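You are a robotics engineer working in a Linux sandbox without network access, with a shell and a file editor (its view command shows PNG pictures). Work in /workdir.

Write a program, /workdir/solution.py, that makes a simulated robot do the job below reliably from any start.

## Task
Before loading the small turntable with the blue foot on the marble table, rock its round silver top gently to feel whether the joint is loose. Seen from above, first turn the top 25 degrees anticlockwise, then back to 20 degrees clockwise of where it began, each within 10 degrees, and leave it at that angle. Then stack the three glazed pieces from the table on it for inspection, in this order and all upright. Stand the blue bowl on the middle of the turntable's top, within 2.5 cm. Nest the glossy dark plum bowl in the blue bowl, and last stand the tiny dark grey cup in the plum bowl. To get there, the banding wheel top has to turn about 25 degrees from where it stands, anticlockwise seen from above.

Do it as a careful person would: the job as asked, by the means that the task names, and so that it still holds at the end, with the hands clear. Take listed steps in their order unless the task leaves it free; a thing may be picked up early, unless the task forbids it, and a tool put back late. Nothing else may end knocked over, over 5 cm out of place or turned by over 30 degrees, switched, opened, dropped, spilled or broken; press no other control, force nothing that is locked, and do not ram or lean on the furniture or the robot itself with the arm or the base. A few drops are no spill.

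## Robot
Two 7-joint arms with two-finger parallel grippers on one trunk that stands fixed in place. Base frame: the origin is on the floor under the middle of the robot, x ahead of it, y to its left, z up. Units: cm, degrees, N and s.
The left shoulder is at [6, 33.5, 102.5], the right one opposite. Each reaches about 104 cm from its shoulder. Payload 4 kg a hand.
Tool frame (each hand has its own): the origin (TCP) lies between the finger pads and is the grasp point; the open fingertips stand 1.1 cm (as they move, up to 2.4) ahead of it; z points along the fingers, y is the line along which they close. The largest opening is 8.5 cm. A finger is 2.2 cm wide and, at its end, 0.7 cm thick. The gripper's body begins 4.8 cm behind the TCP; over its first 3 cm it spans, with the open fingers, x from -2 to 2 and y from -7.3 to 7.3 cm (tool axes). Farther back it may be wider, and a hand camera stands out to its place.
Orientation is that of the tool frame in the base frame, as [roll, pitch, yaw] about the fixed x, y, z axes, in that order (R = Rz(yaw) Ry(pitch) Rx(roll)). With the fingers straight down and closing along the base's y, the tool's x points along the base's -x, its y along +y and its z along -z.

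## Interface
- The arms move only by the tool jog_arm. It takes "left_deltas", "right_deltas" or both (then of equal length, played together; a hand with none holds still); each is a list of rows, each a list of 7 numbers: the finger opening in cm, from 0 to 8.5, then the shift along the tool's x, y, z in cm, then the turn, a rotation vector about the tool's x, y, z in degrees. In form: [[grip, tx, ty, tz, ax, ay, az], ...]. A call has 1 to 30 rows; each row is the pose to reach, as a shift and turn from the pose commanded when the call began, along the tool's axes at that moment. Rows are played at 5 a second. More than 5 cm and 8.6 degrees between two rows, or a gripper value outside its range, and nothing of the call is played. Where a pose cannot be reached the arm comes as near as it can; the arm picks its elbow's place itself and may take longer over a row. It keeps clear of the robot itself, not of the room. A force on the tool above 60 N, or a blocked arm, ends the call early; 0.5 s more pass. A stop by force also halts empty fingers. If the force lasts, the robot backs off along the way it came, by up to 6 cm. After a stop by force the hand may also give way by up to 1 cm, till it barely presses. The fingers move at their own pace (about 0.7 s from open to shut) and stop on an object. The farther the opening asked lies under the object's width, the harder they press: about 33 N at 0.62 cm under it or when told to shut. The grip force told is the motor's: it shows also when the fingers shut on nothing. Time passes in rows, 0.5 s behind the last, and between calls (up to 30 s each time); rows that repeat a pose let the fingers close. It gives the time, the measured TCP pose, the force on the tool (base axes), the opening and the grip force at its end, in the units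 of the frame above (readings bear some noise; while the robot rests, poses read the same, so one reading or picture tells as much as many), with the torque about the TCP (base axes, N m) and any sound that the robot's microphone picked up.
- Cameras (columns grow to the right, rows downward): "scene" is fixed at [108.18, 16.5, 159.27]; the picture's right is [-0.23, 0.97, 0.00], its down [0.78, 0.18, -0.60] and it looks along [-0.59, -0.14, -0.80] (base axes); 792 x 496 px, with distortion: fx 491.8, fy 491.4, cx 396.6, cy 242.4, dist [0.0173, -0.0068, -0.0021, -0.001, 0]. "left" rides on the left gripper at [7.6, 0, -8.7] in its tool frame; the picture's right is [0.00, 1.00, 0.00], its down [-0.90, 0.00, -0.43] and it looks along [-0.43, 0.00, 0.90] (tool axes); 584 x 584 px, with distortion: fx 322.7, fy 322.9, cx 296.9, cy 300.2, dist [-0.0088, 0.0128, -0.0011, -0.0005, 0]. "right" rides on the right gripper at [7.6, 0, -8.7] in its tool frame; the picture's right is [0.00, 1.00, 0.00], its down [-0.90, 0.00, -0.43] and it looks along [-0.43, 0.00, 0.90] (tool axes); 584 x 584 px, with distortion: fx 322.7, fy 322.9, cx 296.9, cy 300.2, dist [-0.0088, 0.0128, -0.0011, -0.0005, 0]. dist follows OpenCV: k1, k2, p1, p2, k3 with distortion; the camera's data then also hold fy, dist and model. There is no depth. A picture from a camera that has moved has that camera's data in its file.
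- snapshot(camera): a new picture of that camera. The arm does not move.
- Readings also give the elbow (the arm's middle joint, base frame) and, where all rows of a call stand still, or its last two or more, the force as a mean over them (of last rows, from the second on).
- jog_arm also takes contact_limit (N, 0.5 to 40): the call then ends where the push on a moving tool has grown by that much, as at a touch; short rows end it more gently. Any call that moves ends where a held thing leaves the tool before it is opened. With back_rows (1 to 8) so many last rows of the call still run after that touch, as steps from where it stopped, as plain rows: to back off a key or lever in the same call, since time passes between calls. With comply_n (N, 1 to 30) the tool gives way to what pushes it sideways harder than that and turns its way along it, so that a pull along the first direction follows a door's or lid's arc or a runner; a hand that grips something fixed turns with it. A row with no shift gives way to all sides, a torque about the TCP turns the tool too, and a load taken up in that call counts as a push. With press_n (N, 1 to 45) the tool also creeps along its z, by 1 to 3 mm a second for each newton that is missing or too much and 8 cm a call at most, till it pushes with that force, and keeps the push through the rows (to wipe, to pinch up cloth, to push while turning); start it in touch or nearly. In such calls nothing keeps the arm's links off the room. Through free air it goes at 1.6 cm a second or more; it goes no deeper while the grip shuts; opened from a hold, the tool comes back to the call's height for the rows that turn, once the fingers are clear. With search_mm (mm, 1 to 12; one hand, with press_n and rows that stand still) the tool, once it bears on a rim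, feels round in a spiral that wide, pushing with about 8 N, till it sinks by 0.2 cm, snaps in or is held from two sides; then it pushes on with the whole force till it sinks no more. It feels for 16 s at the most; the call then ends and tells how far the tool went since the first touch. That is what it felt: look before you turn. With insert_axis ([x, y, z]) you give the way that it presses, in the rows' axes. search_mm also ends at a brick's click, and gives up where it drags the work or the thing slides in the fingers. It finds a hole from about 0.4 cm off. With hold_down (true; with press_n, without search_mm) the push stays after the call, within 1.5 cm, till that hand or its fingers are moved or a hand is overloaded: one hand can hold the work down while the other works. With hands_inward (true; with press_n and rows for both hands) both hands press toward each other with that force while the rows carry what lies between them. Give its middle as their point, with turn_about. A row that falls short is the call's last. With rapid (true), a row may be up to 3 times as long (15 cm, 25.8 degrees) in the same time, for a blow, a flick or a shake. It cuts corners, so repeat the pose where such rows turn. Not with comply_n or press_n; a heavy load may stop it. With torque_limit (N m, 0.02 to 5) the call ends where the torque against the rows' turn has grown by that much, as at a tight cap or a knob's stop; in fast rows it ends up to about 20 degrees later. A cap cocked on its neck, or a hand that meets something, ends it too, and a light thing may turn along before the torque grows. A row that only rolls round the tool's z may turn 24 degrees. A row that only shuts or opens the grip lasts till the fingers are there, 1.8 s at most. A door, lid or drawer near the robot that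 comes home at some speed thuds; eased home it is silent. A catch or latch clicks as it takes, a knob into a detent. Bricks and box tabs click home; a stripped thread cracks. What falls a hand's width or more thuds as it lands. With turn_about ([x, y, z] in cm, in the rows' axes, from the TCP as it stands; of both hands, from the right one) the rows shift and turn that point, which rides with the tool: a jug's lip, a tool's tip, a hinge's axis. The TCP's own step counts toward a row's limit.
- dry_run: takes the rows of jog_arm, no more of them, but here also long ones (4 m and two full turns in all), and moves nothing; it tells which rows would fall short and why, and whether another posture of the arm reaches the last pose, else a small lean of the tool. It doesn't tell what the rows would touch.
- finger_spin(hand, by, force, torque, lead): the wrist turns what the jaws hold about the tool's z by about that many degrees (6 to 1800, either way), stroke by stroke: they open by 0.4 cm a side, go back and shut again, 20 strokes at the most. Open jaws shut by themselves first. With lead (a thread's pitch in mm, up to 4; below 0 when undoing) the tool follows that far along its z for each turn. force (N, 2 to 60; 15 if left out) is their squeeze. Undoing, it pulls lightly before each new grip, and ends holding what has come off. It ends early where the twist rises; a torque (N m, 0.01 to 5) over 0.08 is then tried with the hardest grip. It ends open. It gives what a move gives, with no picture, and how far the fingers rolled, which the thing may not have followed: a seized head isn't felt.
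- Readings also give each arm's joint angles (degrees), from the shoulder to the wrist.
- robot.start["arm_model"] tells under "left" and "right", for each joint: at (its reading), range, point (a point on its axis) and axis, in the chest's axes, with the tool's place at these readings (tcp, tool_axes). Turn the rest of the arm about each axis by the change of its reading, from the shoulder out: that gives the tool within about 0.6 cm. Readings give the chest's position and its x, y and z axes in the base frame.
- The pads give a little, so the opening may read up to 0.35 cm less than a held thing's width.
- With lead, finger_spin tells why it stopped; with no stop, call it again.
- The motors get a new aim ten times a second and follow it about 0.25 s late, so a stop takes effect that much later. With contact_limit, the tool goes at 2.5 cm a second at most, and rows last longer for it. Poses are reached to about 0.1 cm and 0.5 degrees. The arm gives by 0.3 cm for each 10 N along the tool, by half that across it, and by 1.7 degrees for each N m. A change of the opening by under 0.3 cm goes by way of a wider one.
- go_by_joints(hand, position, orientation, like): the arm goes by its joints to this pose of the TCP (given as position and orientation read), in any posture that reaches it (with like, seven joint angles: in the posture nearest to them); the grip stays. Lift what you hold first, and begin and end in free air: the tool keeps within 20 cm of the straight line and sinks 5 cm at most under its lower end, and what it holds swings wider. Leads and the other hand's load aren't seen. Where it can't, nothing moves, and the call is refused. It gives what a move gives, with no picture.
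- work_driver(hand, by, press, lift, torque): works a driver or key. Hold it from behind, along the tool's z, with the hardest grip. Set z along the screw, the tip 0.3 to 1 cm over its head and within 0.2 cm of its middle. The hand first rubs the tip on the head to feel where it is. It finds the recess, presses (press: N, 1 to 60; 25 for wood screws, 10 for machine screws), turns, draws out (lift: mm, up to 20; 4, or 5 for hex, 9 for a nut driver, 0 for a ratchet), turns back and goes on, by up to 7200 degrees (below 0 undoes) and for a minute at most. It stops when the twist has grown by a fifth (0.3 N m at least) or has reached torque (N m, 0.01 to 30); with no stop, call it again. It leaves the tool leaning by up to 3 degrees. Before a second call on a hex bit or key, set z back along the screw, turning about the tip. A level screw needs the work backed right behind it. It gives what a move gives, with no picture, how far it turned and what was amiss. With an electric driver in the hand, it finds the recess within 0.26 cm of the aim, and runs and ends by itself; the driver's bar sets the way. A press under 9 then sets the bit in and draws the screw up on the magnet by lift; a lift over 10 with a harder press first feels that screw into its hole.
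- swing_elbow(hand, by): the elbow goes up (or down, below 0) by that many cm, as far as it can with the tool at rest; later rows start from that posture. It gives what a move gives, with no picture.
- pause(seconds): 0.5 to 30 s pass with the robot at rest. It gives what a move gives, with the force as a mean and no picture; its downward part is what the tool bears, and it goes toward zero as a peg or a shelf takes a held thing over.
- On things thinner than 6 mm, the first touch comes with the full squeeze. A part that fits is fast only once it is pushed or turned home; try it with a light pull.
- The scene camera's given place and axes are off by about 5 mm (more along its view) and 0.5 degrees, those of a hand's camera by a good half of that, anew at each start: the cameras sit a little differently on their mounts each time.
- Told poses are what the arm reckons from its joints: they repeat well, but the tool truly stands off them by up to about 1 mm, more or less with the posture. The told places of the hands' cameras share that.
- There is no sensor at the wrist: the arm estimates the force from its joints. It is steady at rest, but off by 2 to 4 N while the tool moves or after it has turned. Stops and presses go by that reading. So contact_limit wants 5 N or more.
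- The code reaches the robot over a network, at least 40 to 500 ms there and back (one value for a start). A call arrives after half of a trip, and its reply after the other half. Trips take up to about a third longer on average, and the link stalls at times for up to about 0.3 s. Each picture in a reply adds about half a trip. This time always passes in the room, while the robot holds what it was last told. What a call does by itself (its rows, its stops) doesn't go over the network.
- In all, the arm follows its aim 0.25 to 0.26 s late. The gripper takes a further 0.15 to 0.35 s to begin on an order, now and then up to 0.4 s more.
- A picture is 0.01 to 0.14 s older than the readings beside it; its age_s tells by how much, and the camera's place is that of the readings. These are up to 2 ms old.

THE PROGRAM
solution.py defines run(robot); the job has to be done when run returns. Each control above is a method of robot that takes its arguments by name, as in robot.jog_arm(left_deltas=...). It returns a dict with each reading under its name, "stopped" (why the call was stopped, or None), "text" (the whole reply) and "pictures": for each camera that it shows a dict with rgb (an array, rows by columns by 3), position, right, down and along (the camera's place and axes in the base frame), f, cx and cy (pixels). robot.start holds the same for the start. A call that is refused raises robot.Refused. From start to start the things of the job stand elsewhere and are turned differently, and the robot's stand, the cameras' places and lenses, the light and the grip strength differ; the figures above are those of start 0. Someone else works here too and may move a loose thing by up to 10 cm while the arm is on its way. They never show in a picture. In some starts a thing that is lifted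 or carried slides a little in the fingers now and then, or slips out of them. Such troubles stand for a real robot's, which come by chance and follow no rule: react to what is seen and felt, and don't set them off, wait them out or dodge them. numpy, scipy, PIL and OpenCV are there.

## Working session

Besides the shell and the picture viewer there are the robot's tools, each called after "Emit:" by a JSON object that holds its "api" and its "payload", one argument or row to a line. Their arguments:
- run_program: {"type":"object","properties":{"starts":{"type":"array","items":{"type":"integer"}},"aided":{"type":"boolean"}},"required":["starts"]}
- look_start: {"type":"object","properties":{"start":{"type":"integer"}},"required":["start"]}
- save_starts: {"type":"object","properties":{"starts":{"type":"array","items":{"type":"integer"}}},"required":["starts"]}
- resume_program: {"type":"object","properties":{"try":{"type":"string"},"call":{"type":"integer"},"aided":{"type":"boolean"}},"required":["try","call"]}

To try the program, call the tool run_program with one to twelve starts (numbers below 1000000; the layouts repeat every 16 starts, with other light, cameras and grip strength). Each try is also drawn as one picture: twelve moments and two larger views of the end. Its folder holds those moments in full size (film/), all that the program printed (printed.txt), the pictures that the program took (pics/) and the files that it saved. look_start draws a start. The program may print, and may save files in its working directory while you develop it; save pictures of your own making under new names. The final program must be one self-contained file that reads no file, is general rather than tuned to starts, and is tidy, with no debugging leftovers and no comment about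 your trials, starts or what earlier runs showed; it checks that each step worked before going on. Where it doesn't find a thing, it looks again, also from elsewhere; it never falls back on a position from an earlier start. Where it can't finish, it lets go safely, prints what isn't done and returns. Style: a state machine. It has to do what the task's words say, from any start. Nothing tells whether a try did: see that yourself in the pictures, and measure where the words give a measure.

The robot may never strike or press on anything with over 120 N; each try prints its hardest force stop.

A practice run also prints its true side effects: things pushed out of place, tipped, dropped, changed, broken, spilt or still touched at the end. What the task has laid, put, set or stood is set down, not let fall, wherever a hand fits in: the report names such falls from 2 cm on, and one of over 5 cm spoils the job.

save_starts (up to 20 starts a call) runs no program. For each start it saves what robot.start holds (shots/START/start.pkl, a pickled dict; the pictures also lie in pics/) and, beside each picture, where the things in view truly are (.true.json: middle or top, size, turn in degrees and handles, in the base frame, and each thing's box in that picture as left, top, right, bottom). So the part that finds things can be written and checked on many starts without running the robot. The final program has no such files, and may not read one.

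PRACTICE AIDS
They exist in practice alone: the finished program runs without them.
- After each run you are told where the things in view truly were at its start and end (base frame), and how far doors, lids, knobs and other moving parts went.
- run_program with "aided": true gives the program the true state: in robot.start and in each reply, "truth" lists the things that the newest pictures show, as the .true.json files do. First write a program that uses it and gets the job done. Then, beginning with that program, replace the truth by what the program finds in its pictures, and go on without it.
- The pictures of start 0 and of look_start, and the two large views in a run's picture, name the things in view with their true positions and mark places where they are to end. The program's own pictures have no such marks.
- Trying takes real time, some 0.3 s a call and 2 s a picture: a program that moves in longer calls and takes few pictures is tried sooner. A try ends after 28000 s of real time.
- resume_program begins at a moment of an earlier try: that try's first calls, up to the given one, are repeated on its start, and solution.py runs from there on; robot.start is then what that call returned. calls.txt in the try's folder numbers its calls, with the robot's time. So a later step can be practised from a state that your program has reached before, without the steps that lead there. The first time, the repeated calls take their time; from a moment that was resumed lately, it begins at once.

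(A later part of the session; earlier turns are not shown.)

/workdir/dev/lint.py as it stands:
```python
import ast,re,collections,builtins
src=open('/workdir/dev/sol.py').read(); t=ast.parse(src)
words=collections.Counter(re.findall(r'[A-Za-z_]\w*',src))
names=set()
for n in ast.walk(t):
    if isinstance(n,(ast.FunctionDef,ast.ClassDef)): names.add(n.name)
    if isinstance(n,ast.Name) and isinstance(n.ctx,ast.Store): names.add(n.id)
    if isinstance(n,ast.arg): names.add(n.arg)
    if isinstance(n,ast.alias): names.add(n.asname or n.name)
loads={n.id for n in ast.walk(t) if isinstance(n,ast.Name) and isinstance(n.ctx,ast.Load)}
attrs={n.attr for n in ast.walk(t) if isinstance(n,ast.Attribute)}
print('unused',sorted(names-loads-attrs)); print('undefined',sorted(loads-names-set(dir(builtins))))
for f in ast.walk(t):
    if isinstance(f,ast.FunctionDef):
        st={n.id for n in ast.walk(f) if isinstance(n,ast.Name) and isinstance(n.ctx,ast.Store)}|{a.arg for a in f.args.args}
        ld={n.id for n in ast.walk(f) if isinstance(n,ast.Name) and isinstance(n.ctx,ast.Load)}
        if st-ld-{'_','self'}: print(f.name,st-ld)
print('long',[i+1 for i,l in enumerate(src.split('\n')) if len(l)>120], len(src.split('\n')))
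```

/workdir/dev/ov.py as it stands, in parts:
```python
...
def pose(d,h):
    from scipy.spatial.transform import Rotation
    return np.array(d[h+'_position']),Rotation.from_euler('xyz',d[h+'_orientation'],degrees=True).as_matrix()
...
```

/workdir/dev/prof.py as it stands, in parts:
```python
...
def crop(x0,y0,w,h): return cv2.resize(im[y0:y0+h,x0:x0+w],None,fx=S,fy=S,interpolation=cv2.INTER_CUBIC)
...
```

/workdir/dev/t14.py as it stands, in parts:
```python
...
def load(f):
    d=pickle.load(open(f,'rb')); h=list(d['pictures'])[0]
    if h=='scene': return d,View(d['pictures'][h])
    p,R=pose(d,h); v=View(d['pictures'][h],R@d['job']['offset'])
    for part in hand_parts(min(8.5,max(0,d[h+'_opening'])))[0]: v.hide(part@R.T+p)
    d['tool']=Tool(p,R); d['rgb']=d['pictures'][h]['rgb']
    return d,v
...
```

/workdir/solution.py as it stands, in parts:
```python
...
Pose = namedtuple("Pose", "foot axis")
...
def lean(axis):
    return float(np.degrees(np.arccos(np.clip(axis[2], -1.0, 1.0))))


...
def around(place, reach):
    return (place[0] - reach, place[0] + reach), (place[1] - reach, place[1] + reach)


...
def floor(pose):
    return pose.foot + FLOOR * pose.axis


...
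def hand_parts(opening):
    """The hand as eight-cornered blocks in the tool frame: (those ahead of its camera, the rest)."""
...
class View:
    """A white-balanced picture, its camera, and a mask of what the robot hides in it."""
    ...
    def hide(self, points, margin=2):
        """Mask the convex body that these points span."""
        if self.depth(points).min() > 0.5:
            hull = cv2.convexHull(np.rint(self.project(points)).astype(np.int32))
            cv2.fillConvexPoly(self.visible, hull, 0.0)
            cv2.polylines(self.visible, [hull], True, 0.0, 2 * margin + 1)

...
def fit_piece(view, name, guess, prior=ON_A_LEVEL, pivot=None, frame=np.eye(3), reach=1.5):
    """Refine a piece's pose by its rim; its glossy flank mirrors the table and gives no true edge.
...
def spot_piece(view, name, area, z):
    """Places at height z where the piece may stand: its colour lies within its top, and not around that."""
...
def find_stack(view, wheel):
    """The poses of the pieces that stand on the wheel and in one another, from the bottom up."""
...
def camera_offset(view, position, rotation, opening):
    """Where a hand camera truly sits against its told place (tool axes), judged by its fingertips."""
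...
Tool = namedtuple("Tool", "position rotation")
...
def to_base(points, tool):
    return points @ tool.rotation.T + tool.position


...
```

View /tmp/extra.png

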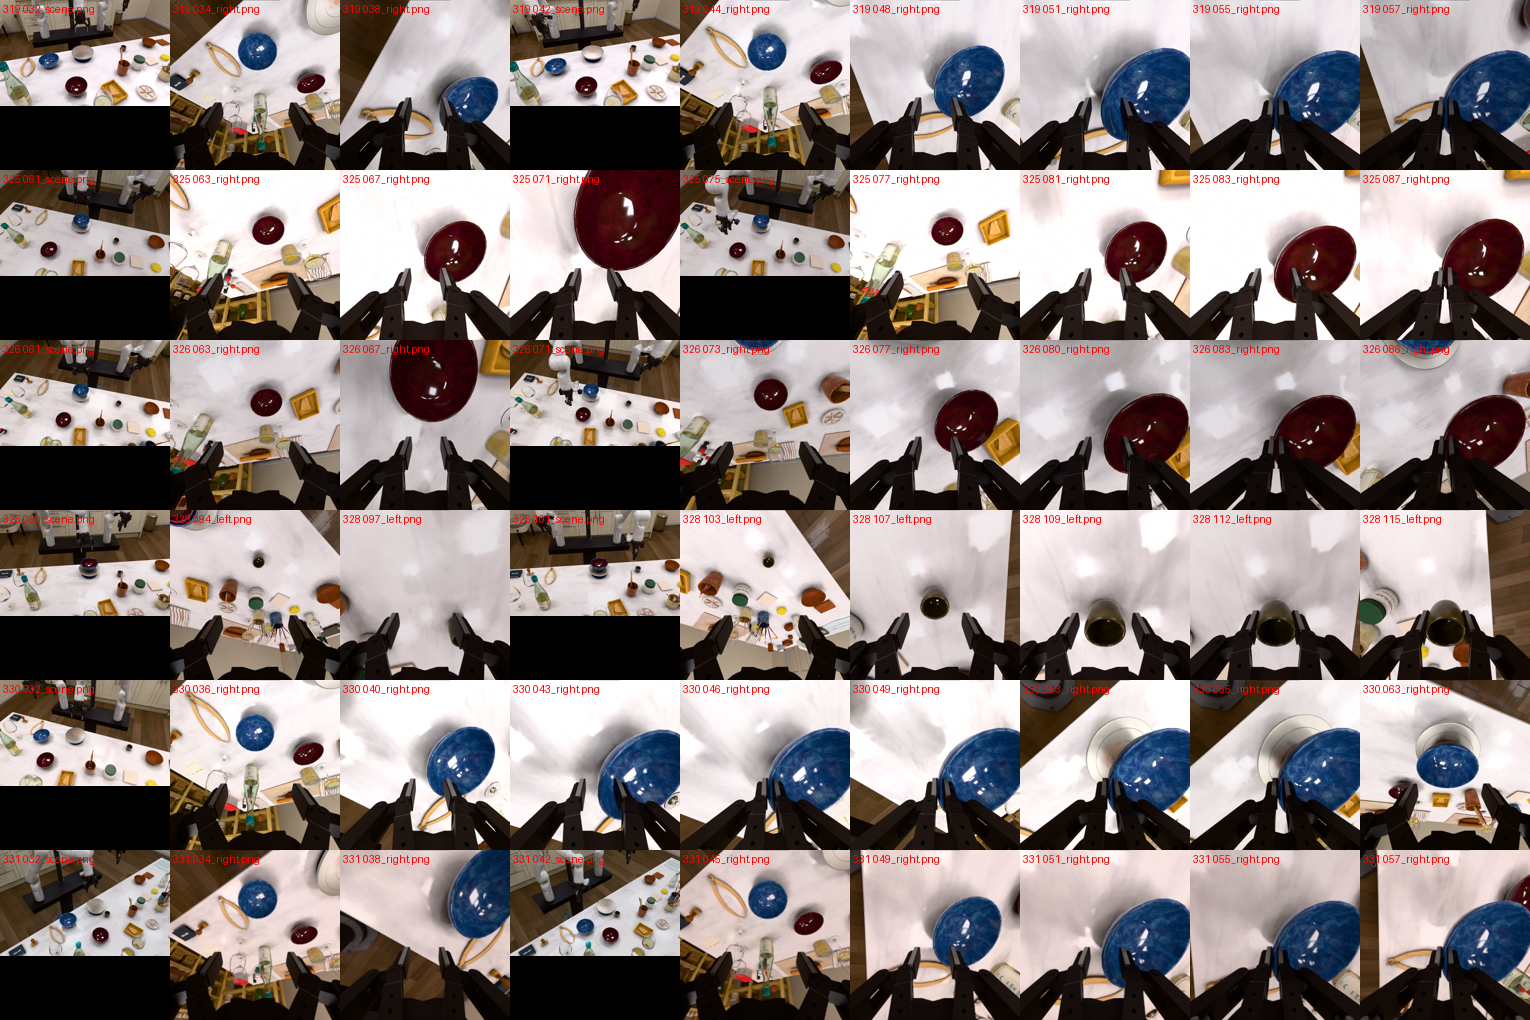

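View /workdir/runs/043_start329/film.png

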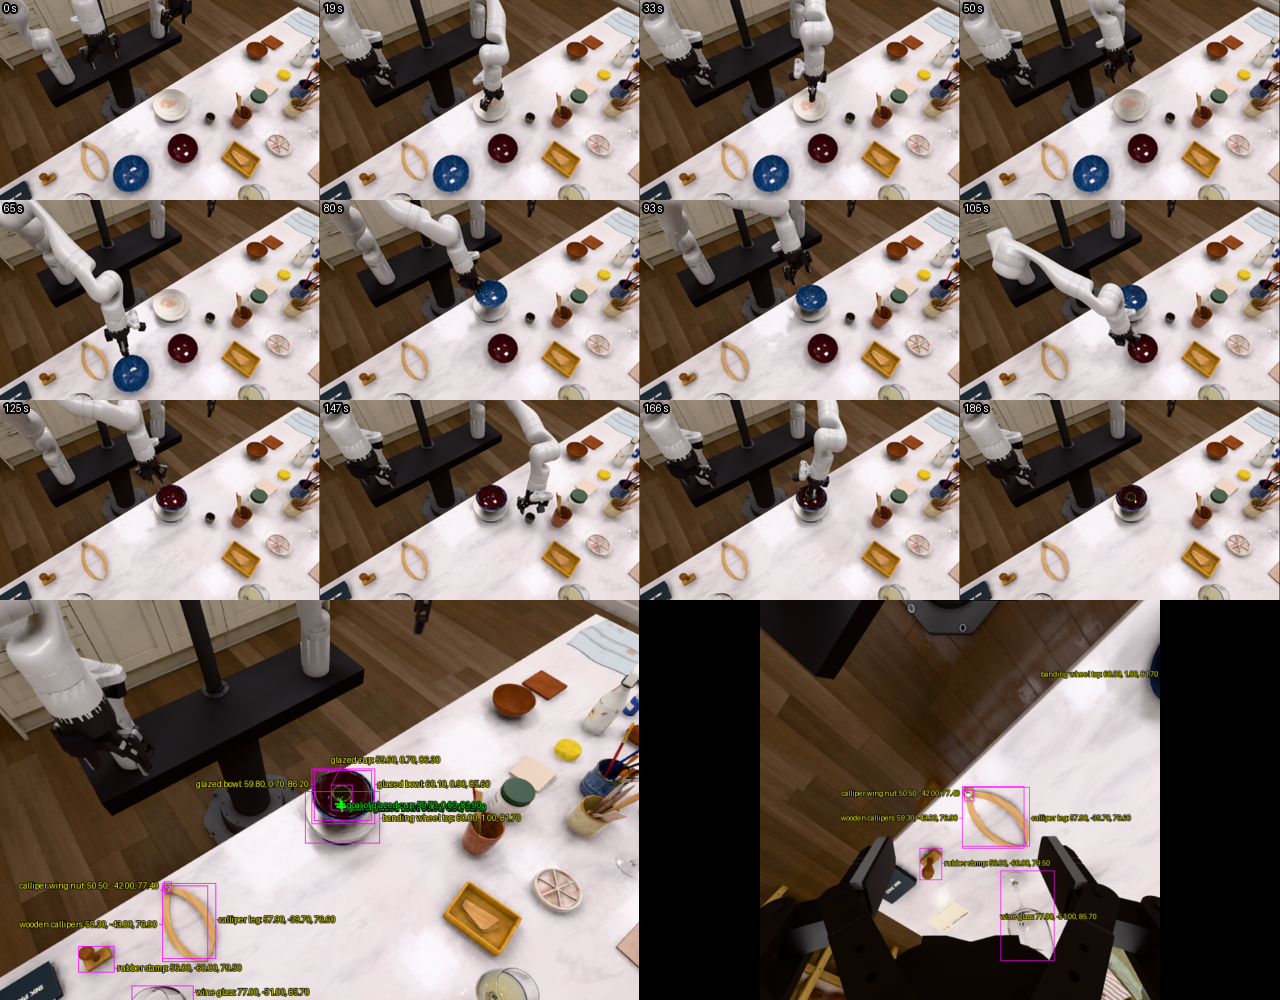

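```bash
cd /workdir && cat $(ls runs/043_start329/pics/*left.json | tail -1) | head -c 700; echo; grep -n "^class View" -A22 solution.py | head -40; grep -n "def find_stack" -A22 solution.py; grep -n "MOST_LEAN =" solution.py
```

```text
{"position": [46.59, -8.27, 103.47], "right": [-0.5624, 0.8268, -0.0028], "down": [0.5795, 0.3966, 0.712], "along": [0.5898, 0.3988, -0.7022], "f": 322.7, "cx": 296.9, "cy": 300.2, "fy": 322.9, "dist": [-0.0088, 0.0128, -0.0011, -0.0005, 0], "model": "radial", "age_s": 0.084}
190:class View:
191-    """A white-balanced picture, its camera, and a mask of what the robot hides in it."""
192-
193-    def __init__(self, picture, shift=0.0):
194-        self.place = np.asarray(picture["position"], float) + shift
195-        self.axes = np.array([picture["right"], picture["down"], picture["along"]], float)
196-        self.focal = np.array([picture["f"], picture.get("fy", picture["f"])])
197-        self.middle = np.array([picture["cx"], picture["cy"]])
198-        self.dist = np.asarray(picture.get("dist", np.zeros(5)), float)
199-        rgb = cv2.GaussianBlur(np.asarray(picture["rgb"], np.float32), (0, 0), 0.7)
200-        pixels = rgb[::4, ::4].reshape(-1, 3)
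201-        level = pixels.min(axis=1)
202-        self.rgb = rgb / np.maximum(np.median(pixels[level >= 0.8 * np.percentile(level, 95)], axis=0), 1)
203-        self.visible = np.ones(rgb.shape[:2], np.float32)
204-
205-    def depth(self, points):
206-        return (points - self.place) @ self.axes[2]
207-
208-    def project(self, points):
209-        local = (points - self.place) @ self.axes.T
210-        xy = np.clip(local[..., :2] / np.maximum(local[..., 2:], 0.3), -8, 8)
211-        x, y = np.clip(xy[..., 0], -1.2, 1.2), np.clip(xy[..., 1], -1.2, 1.2)
212-        k1, k2, p1, p2, k3 = self.dist
451:def find_stack(view, wheel):
452-    """The poses of the pieces that stand on the wheel and in one another, from the bottom up."""
453-    spots = spot_piece(view, "bowls", around(wheel, WHEEL_RADIUS), wheel[2])
454-    blue = first_sound(fit_piece(view, "bowls", Pose(spot, UP), reach=2.0) for spot in spots)
455-    fit = blue and fit_piece(view, "plum", Pose(floor(blue), UP), IN_A_BOWL)
456-    plum = fit and fit.support > 0.6 and fit.pose
457-    cup = plum and find_nested_cup(view, floor(plum))
458-    return {name: pose for name, pose in zip(PIECES, (blue, plum, cup)) if pose}
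459-
460-
461-def fit_rings(view, guess, reach):
462-    """The middle of the wheel's top by its edge and its turned rings, within reach of a guess, or None."""
463-    grey = np.log(view.rgb[..., 0] + 0.1)
464-    lines = ramp(cv2.morphologyEx(grey, cv2.MORPH_BLACKHAT, np.ones((5, 5), np.uint8)), 0.005, 0.05)
465-    lines *= cv2.erode(view.rgb.min(axis=2), np.ones((3, 3), np.uint8)) > 0.15
466-    rings = np.vstack([circle(r, int(12 * r)) for r in WHEEL_RINGS])
467-    places = grid(*around(guess, reach), 0.12, guess[2])
468-    response = mean_at(view, lines, places, rings)
469-    if response.max() - np.median(response) < 0.12:
470-        return None
471-    places = grid(*around(places[np.argmax(response)], 0.2), 0.025, guess[2])
472-    return places[np.argmax(mean_at(view, cv2.GaussianBlur(lines, (0, 0), 1.0), places, rings))]
473-
895:MOST_LEAN = 12.0
```

```bash
cd /workdir && PYTHONDONTWRITEBYTECODE=1 python - <<'E'
import glob,json,numpy as np
from PIL import Image
import solution as S
for d in sorted(glob.glob('runs/042_start*')+glob.glob('runs/043_start*')):
    f=[f for f in sorted(glob.glob(d+'/pics/*.png')) if 'scene' not in f][-1]
    p=json.load(open(f[:-4]+'.json')); p['rgb']=np.array(Image.open(f).convert('RGB'))
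    v=S.View(p)
    best=None
    a=np.array(p['along']); o=np.array(p['position']); g=o+a*(84-o[2])/a[2]
    for dx in (0,-4,4):
        for dy in (0,-4,4):
            st=S.find_stack(v,np.array([g[0]+dx,g[1]+dy,82.4]))
            if len(st)==3: best=st;break
        if best: break
    print(d[-3:], {k:round(float(S.lean(q.axis)),1) for k,q in best.items()} if best else None)
E
cmp solution.py dev/cand_042.py && python dev/lint.py; grep -n -i -E "truth|open\(|imwrite|pickle|debug" solution.py; echo checked
```

```text
316 {'blue': 0.0, 'plum': 1.7, 'cup': 2.9}
317 {'blue': 0.0, 'plum': 2.0, 'cup': 2.9}
318 {'blue': 0.0, 'plum': 1.6, 'cup': 0.0}
319 {'blue': 0.0, 'plum': 1.6, 'cup': 2.9}
320 {'blue': 0.0, 'plum': 0.8, 'cup': 0.0}
321 {'blue': 0.0, 'plum': 0.7, 'cup': 2.9}
322 {'blue': 0.0, 'plum': 1.5, 'cup': 2.9}
323 {'blue': 0.0, 'plum': 0.6, 'cup': 2.9}
324 {'blue': 0.0, 'plum': 1.4, 'cup': 2.9}
325 {'blue': 0.0, 'plum': 1.4, 'cup': 2.9}
326 {'blue': 0.0, 'plum': 4.0, 'cup': 0.0}
327 None
328 {'blue': 0.0, 'plum': 1.2, 'cup': 0.0}
329 {'blue': 0.0, 'plum': 5.6, 'cup': 6.3}
330 {'blue': 0.0, 'plum': 1.4, 'cup': 2.9}
331 {'blue': 0.0, 'plum': 2.0, 'cup': 0.0}
unused ['_', '__init__', 'approach', 'carry', 'find_piece', 'inspect', 'lift', 'pick_up', 'recover', 'set_down', 'study_fallen_cup', 'turn_wheel']
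undefined ['trouble']
long [] 1392
checked
```

```bash
cd /workdir && PYTHONDONTWRITEBYTECODE=1 python - <<'E'
import glob,json,numpy as np
from PIL import Image
import solution as S
d='runs/042_start327'
fs=[f for f in sorted(glob.glob(d+'/pics/*.png')) if 'scene' not in f]
f=fs[-1]
p=json.load(open(f[:-4]+'.json')); p['rgb']=np.array(Image.open(f).convert('RGB'))
v=S.View(p)
for x in (45,50,55,60,65):
    for y in (-9,-4,1,6,11):
        st=S.find_stack(v,np.array([x,y,82.4]))
        if len(st)>=2: print(x,y,{k:(np.round(q.foot,1).tolist(),round(float(S.lean(q.axis)),1)) for k,q in st.items()})
a=Image.open(f).convert('RGB')
b=Image.open(d+'/film.png').convert('RGB').crop((0,600,640,1000))
o=Image.new('RGB',(584+640,584)); o.paste(a,(0,0)); o.paste(b,(584,0)); o.save('/tmp/e327.png')
E
```

```text
65 -4 {'blue': ([55.5, 1.6, 82.4], 0.0), 'plum': ([54.9, 2.0, 83.3], 4.2), 'cup': ([55.0, 1.9, 83.9], 0.0)}
65 1 {'blue': ([55.5, 1.6, 82.4], 0.0), 'plum': ([54.9, 2.0, 83.3], 4.2), 'cup': ([55.0, 1.9, 83.9], 0.0)}
65 6 {'blue': ([55.5, 1.6, 82.4], 0.0), 'plum': ([54.9, 2.0, 83.3], 4.2), 'cup': ([55.0, 1.9, 83.9], 0.0)}
```

View /tmp/e327.png

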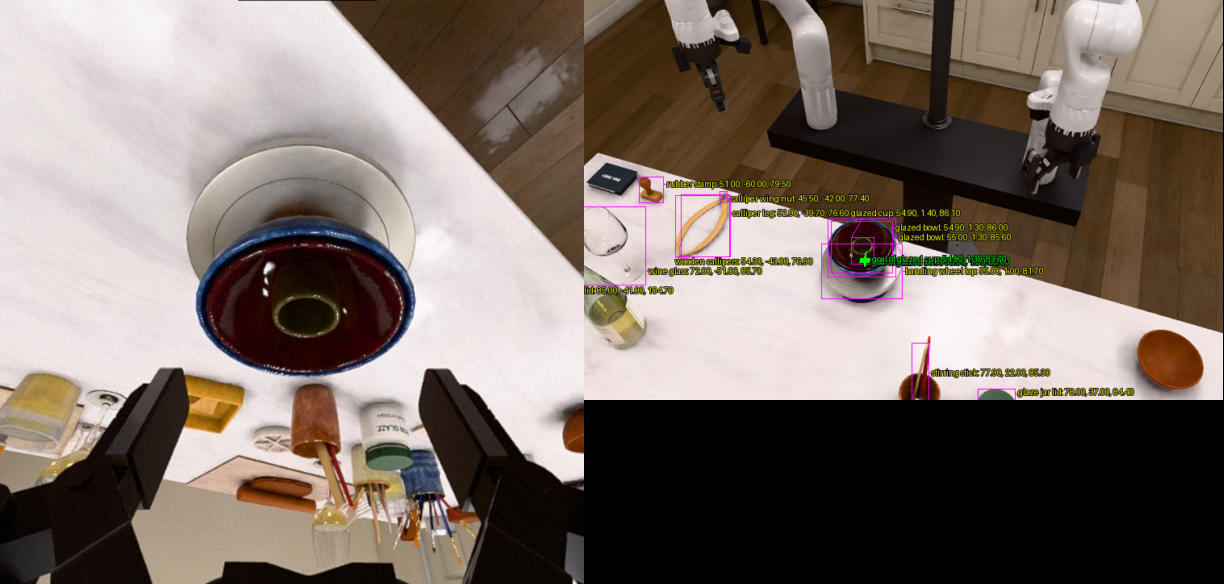

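```bash
cd /workdir && sed -n 593,600p solution.py; sed -n 717,731p solution.py; sed -n 972,995p solution.py; grep -n "def first_sound" -A5 solution.py; PYTHONDONTWRITEBYTECODE=1 python - <<'E'
import glob,json,numpy as np
from PIL import Image
import solution as S
d='runs/042_start327'
f=[f for f in sorted(glob.glob(d+'/pics/*.png')) if 'scene' not in f][-1]
p=json.load(open(f[:-4]+'.json')); p['rgb']=np.array(Image.open(f).convert('RGB'))
v=S.View(p); wheel=np.array([55,1,82.4])
for spot in S.spot_piece(v,"bowls",S.around(wheel,S.WHEEL_RADIUS),wheel[2]):
    b=S.fit_piece(v,"bowls",S.Pose(spot,S.UP),reach=2.0)
    q=S.fit_piece(v,"plum",S.Pose(S.floor(b.pose),S.UP),S.IN_A_BOWL)
    print(np.round(spot,1),np.round(b.pose.foot,2),round(b.support,2),round(b.seen,2),'plum',round(q.support,2),round(S.lean(q.pose.axis),1))
E
```

```text
    def __init__(self, robot, readings, name):
        self.robot, self.readings, self.name = robot, readings, name
        self.side = 1 if name == "left" else -1
        self.shoulder = SHOULDER * [1, self.side, 1]
        self.grip = WIDE_OPEN
        self.camera_offset, self.offset_support = np.zeros(3), 0.55
        self.calibrate(readings["pictures"][name])

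    def calibrate(self, picture):
        """Note where the camera sits, if this picture shows the open fingers better than any before."""
        if self.opening > 8.0:
            offset, support = camera_offset(View(picture), *self.tool, self.opening)
            if support > self.offset_support:
                self.camera_offset, self.offset_support = offset, support

    def look(self):
        picture = self.call("snapshot", camera=self.name)["pictures"][self.name]
        self.calibrate(picture)
        view = View(picture, self.tool.rotation @ self.camera_offset)
        for part in hand_parts(self.opening)[0]:
            view.hide(to_base(part, self.tool))
        return view

    def inspect(self):
        """See how the top is turned and what stands on it, and decide what comes next."""
        expected, found = self.stack, False
        looks = [*product((CLOSE, LOW), [self.roll_to_smear()]), *product([LOW], ROLLS_AROUND)]
        for index, (stance, roll) in enumerate(looks):
            self.arm.move(self.viewing(self.wheel, stance, roll))
            view = self.arm.look()
            if index == 0:
                self.stack, self.angle = {}, None
            found |= self.read_wheel(view)
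            if self.angle is not None and len(self.stack) >= len(expected):
                break
        if not found or (self.aims and self.angle is None):
            self.stack, self.hitch = expected, "the turntable's top could not be made out"
            return State.FIND_WHEEL
        if self.aims and abs(self.angle - self.aim) <= ANGLE_SLACK:
            self.aims.pop(0)
        misfit = self.strike_misfit(fell=len(self.stack) > len(expected))
        if misfit:
            return self.go_for(misfit, view)
        if self.aims or (self.angle is not None and abs(self.angle - self.aim) > ANGLE_DRIFT):
            return State.TURN_WHEEL
        return State.FIND_PIECE if self.piece else State.FINISH

422:def first_sound(fits):
423-    return next((fit.pose for fit in fits if fit.support > 0.6 and fit.seen > 0.4), None)
424-
425-
426-def find_loose(view, scene, name, area):
427-    """The pose of the piece on the table within the area, or None."""
[55.   2.  82.4] [54.69  1.47 82.4 ] 0.43 1.0 plum 0.63 3.8
```

Emit:
{"api": "save_starts", "payload": {
  "starts": [327]
}}

```text
shots/327: start.pkl, pics/000_scene.true.json, pics/000_right.true.json, pics/000_left.true.json
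```

```bash
cd /workdir && grep -n "^ROLLS_AROUND\|^HAND_CAMERA" solution.py; PYTHONDONTWRITEBYTECODE=1 python - <<'E'
import glob,json,numpy as np
from PIL import Image
import solution as S
rng=np.random.default_rng(0)
C=np.array([[0,1,0],[-0.9,0,-0.43],[-0.43,0,0.9]],float); C/=np.linalg.norm(C,axis=1)[:,None]
for d,w in (('runs/042_start327',(55,1)),('runs/043_start329',(60,1)),('runs/043_start331',(55,1))):
    f=[f for f in sorted(glob.glob(d+'/pics/*.png')) if 'scene' not in f][-1]
    p=json.load(open(f[:-4]+'.json')); p['rgb']=np.array(Image.open(f).convert('RGB'))
    A=np.array([p['right'],p['down'],p['along']]); R=A.T@C
    tool=S.Tool(np.array(p['position'])-R@S.HAND_CAMERA,R)
    off,sup=S.camera_offset(S.View(p),*tool,8.5)
    res=[]
    for k in range(12):
        v=S.View(p,R@off)
        for part in S.hand_parts(8.5)[0]: v.hide(S.to_base(part,tool))
        res.append(len(S.find_stack(v,np.array([*(np.array(w)+rng.uniform(-.4,.4,2)),82.4]))))
    print(d[-3:],np.round(off,2),round(sup,2),res)
E
```

```text
541:HAND_CAMERA = np.array([7.6, 0.0, -8.7])
903:ROLLS_AROUND = (EASY_ROLL, 80.0, -80.0, -145.0)
327 [ 0.29 -0.23  0.65] 1.0 [3, 3, 3, 3, 3, 3, 3, 3, 3, 3, 3, 3]
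329 [0.5  0.   0.07] 0.96 [3, 3, 3, 3, 3, 3, 3, 3, 3, 3, 3, 3]
331 [-0.22 -0.03  0.27] 0.97 [3, 3, 3, 3, 3, 3, 3, 3, 3, 3, 3, 3]
```

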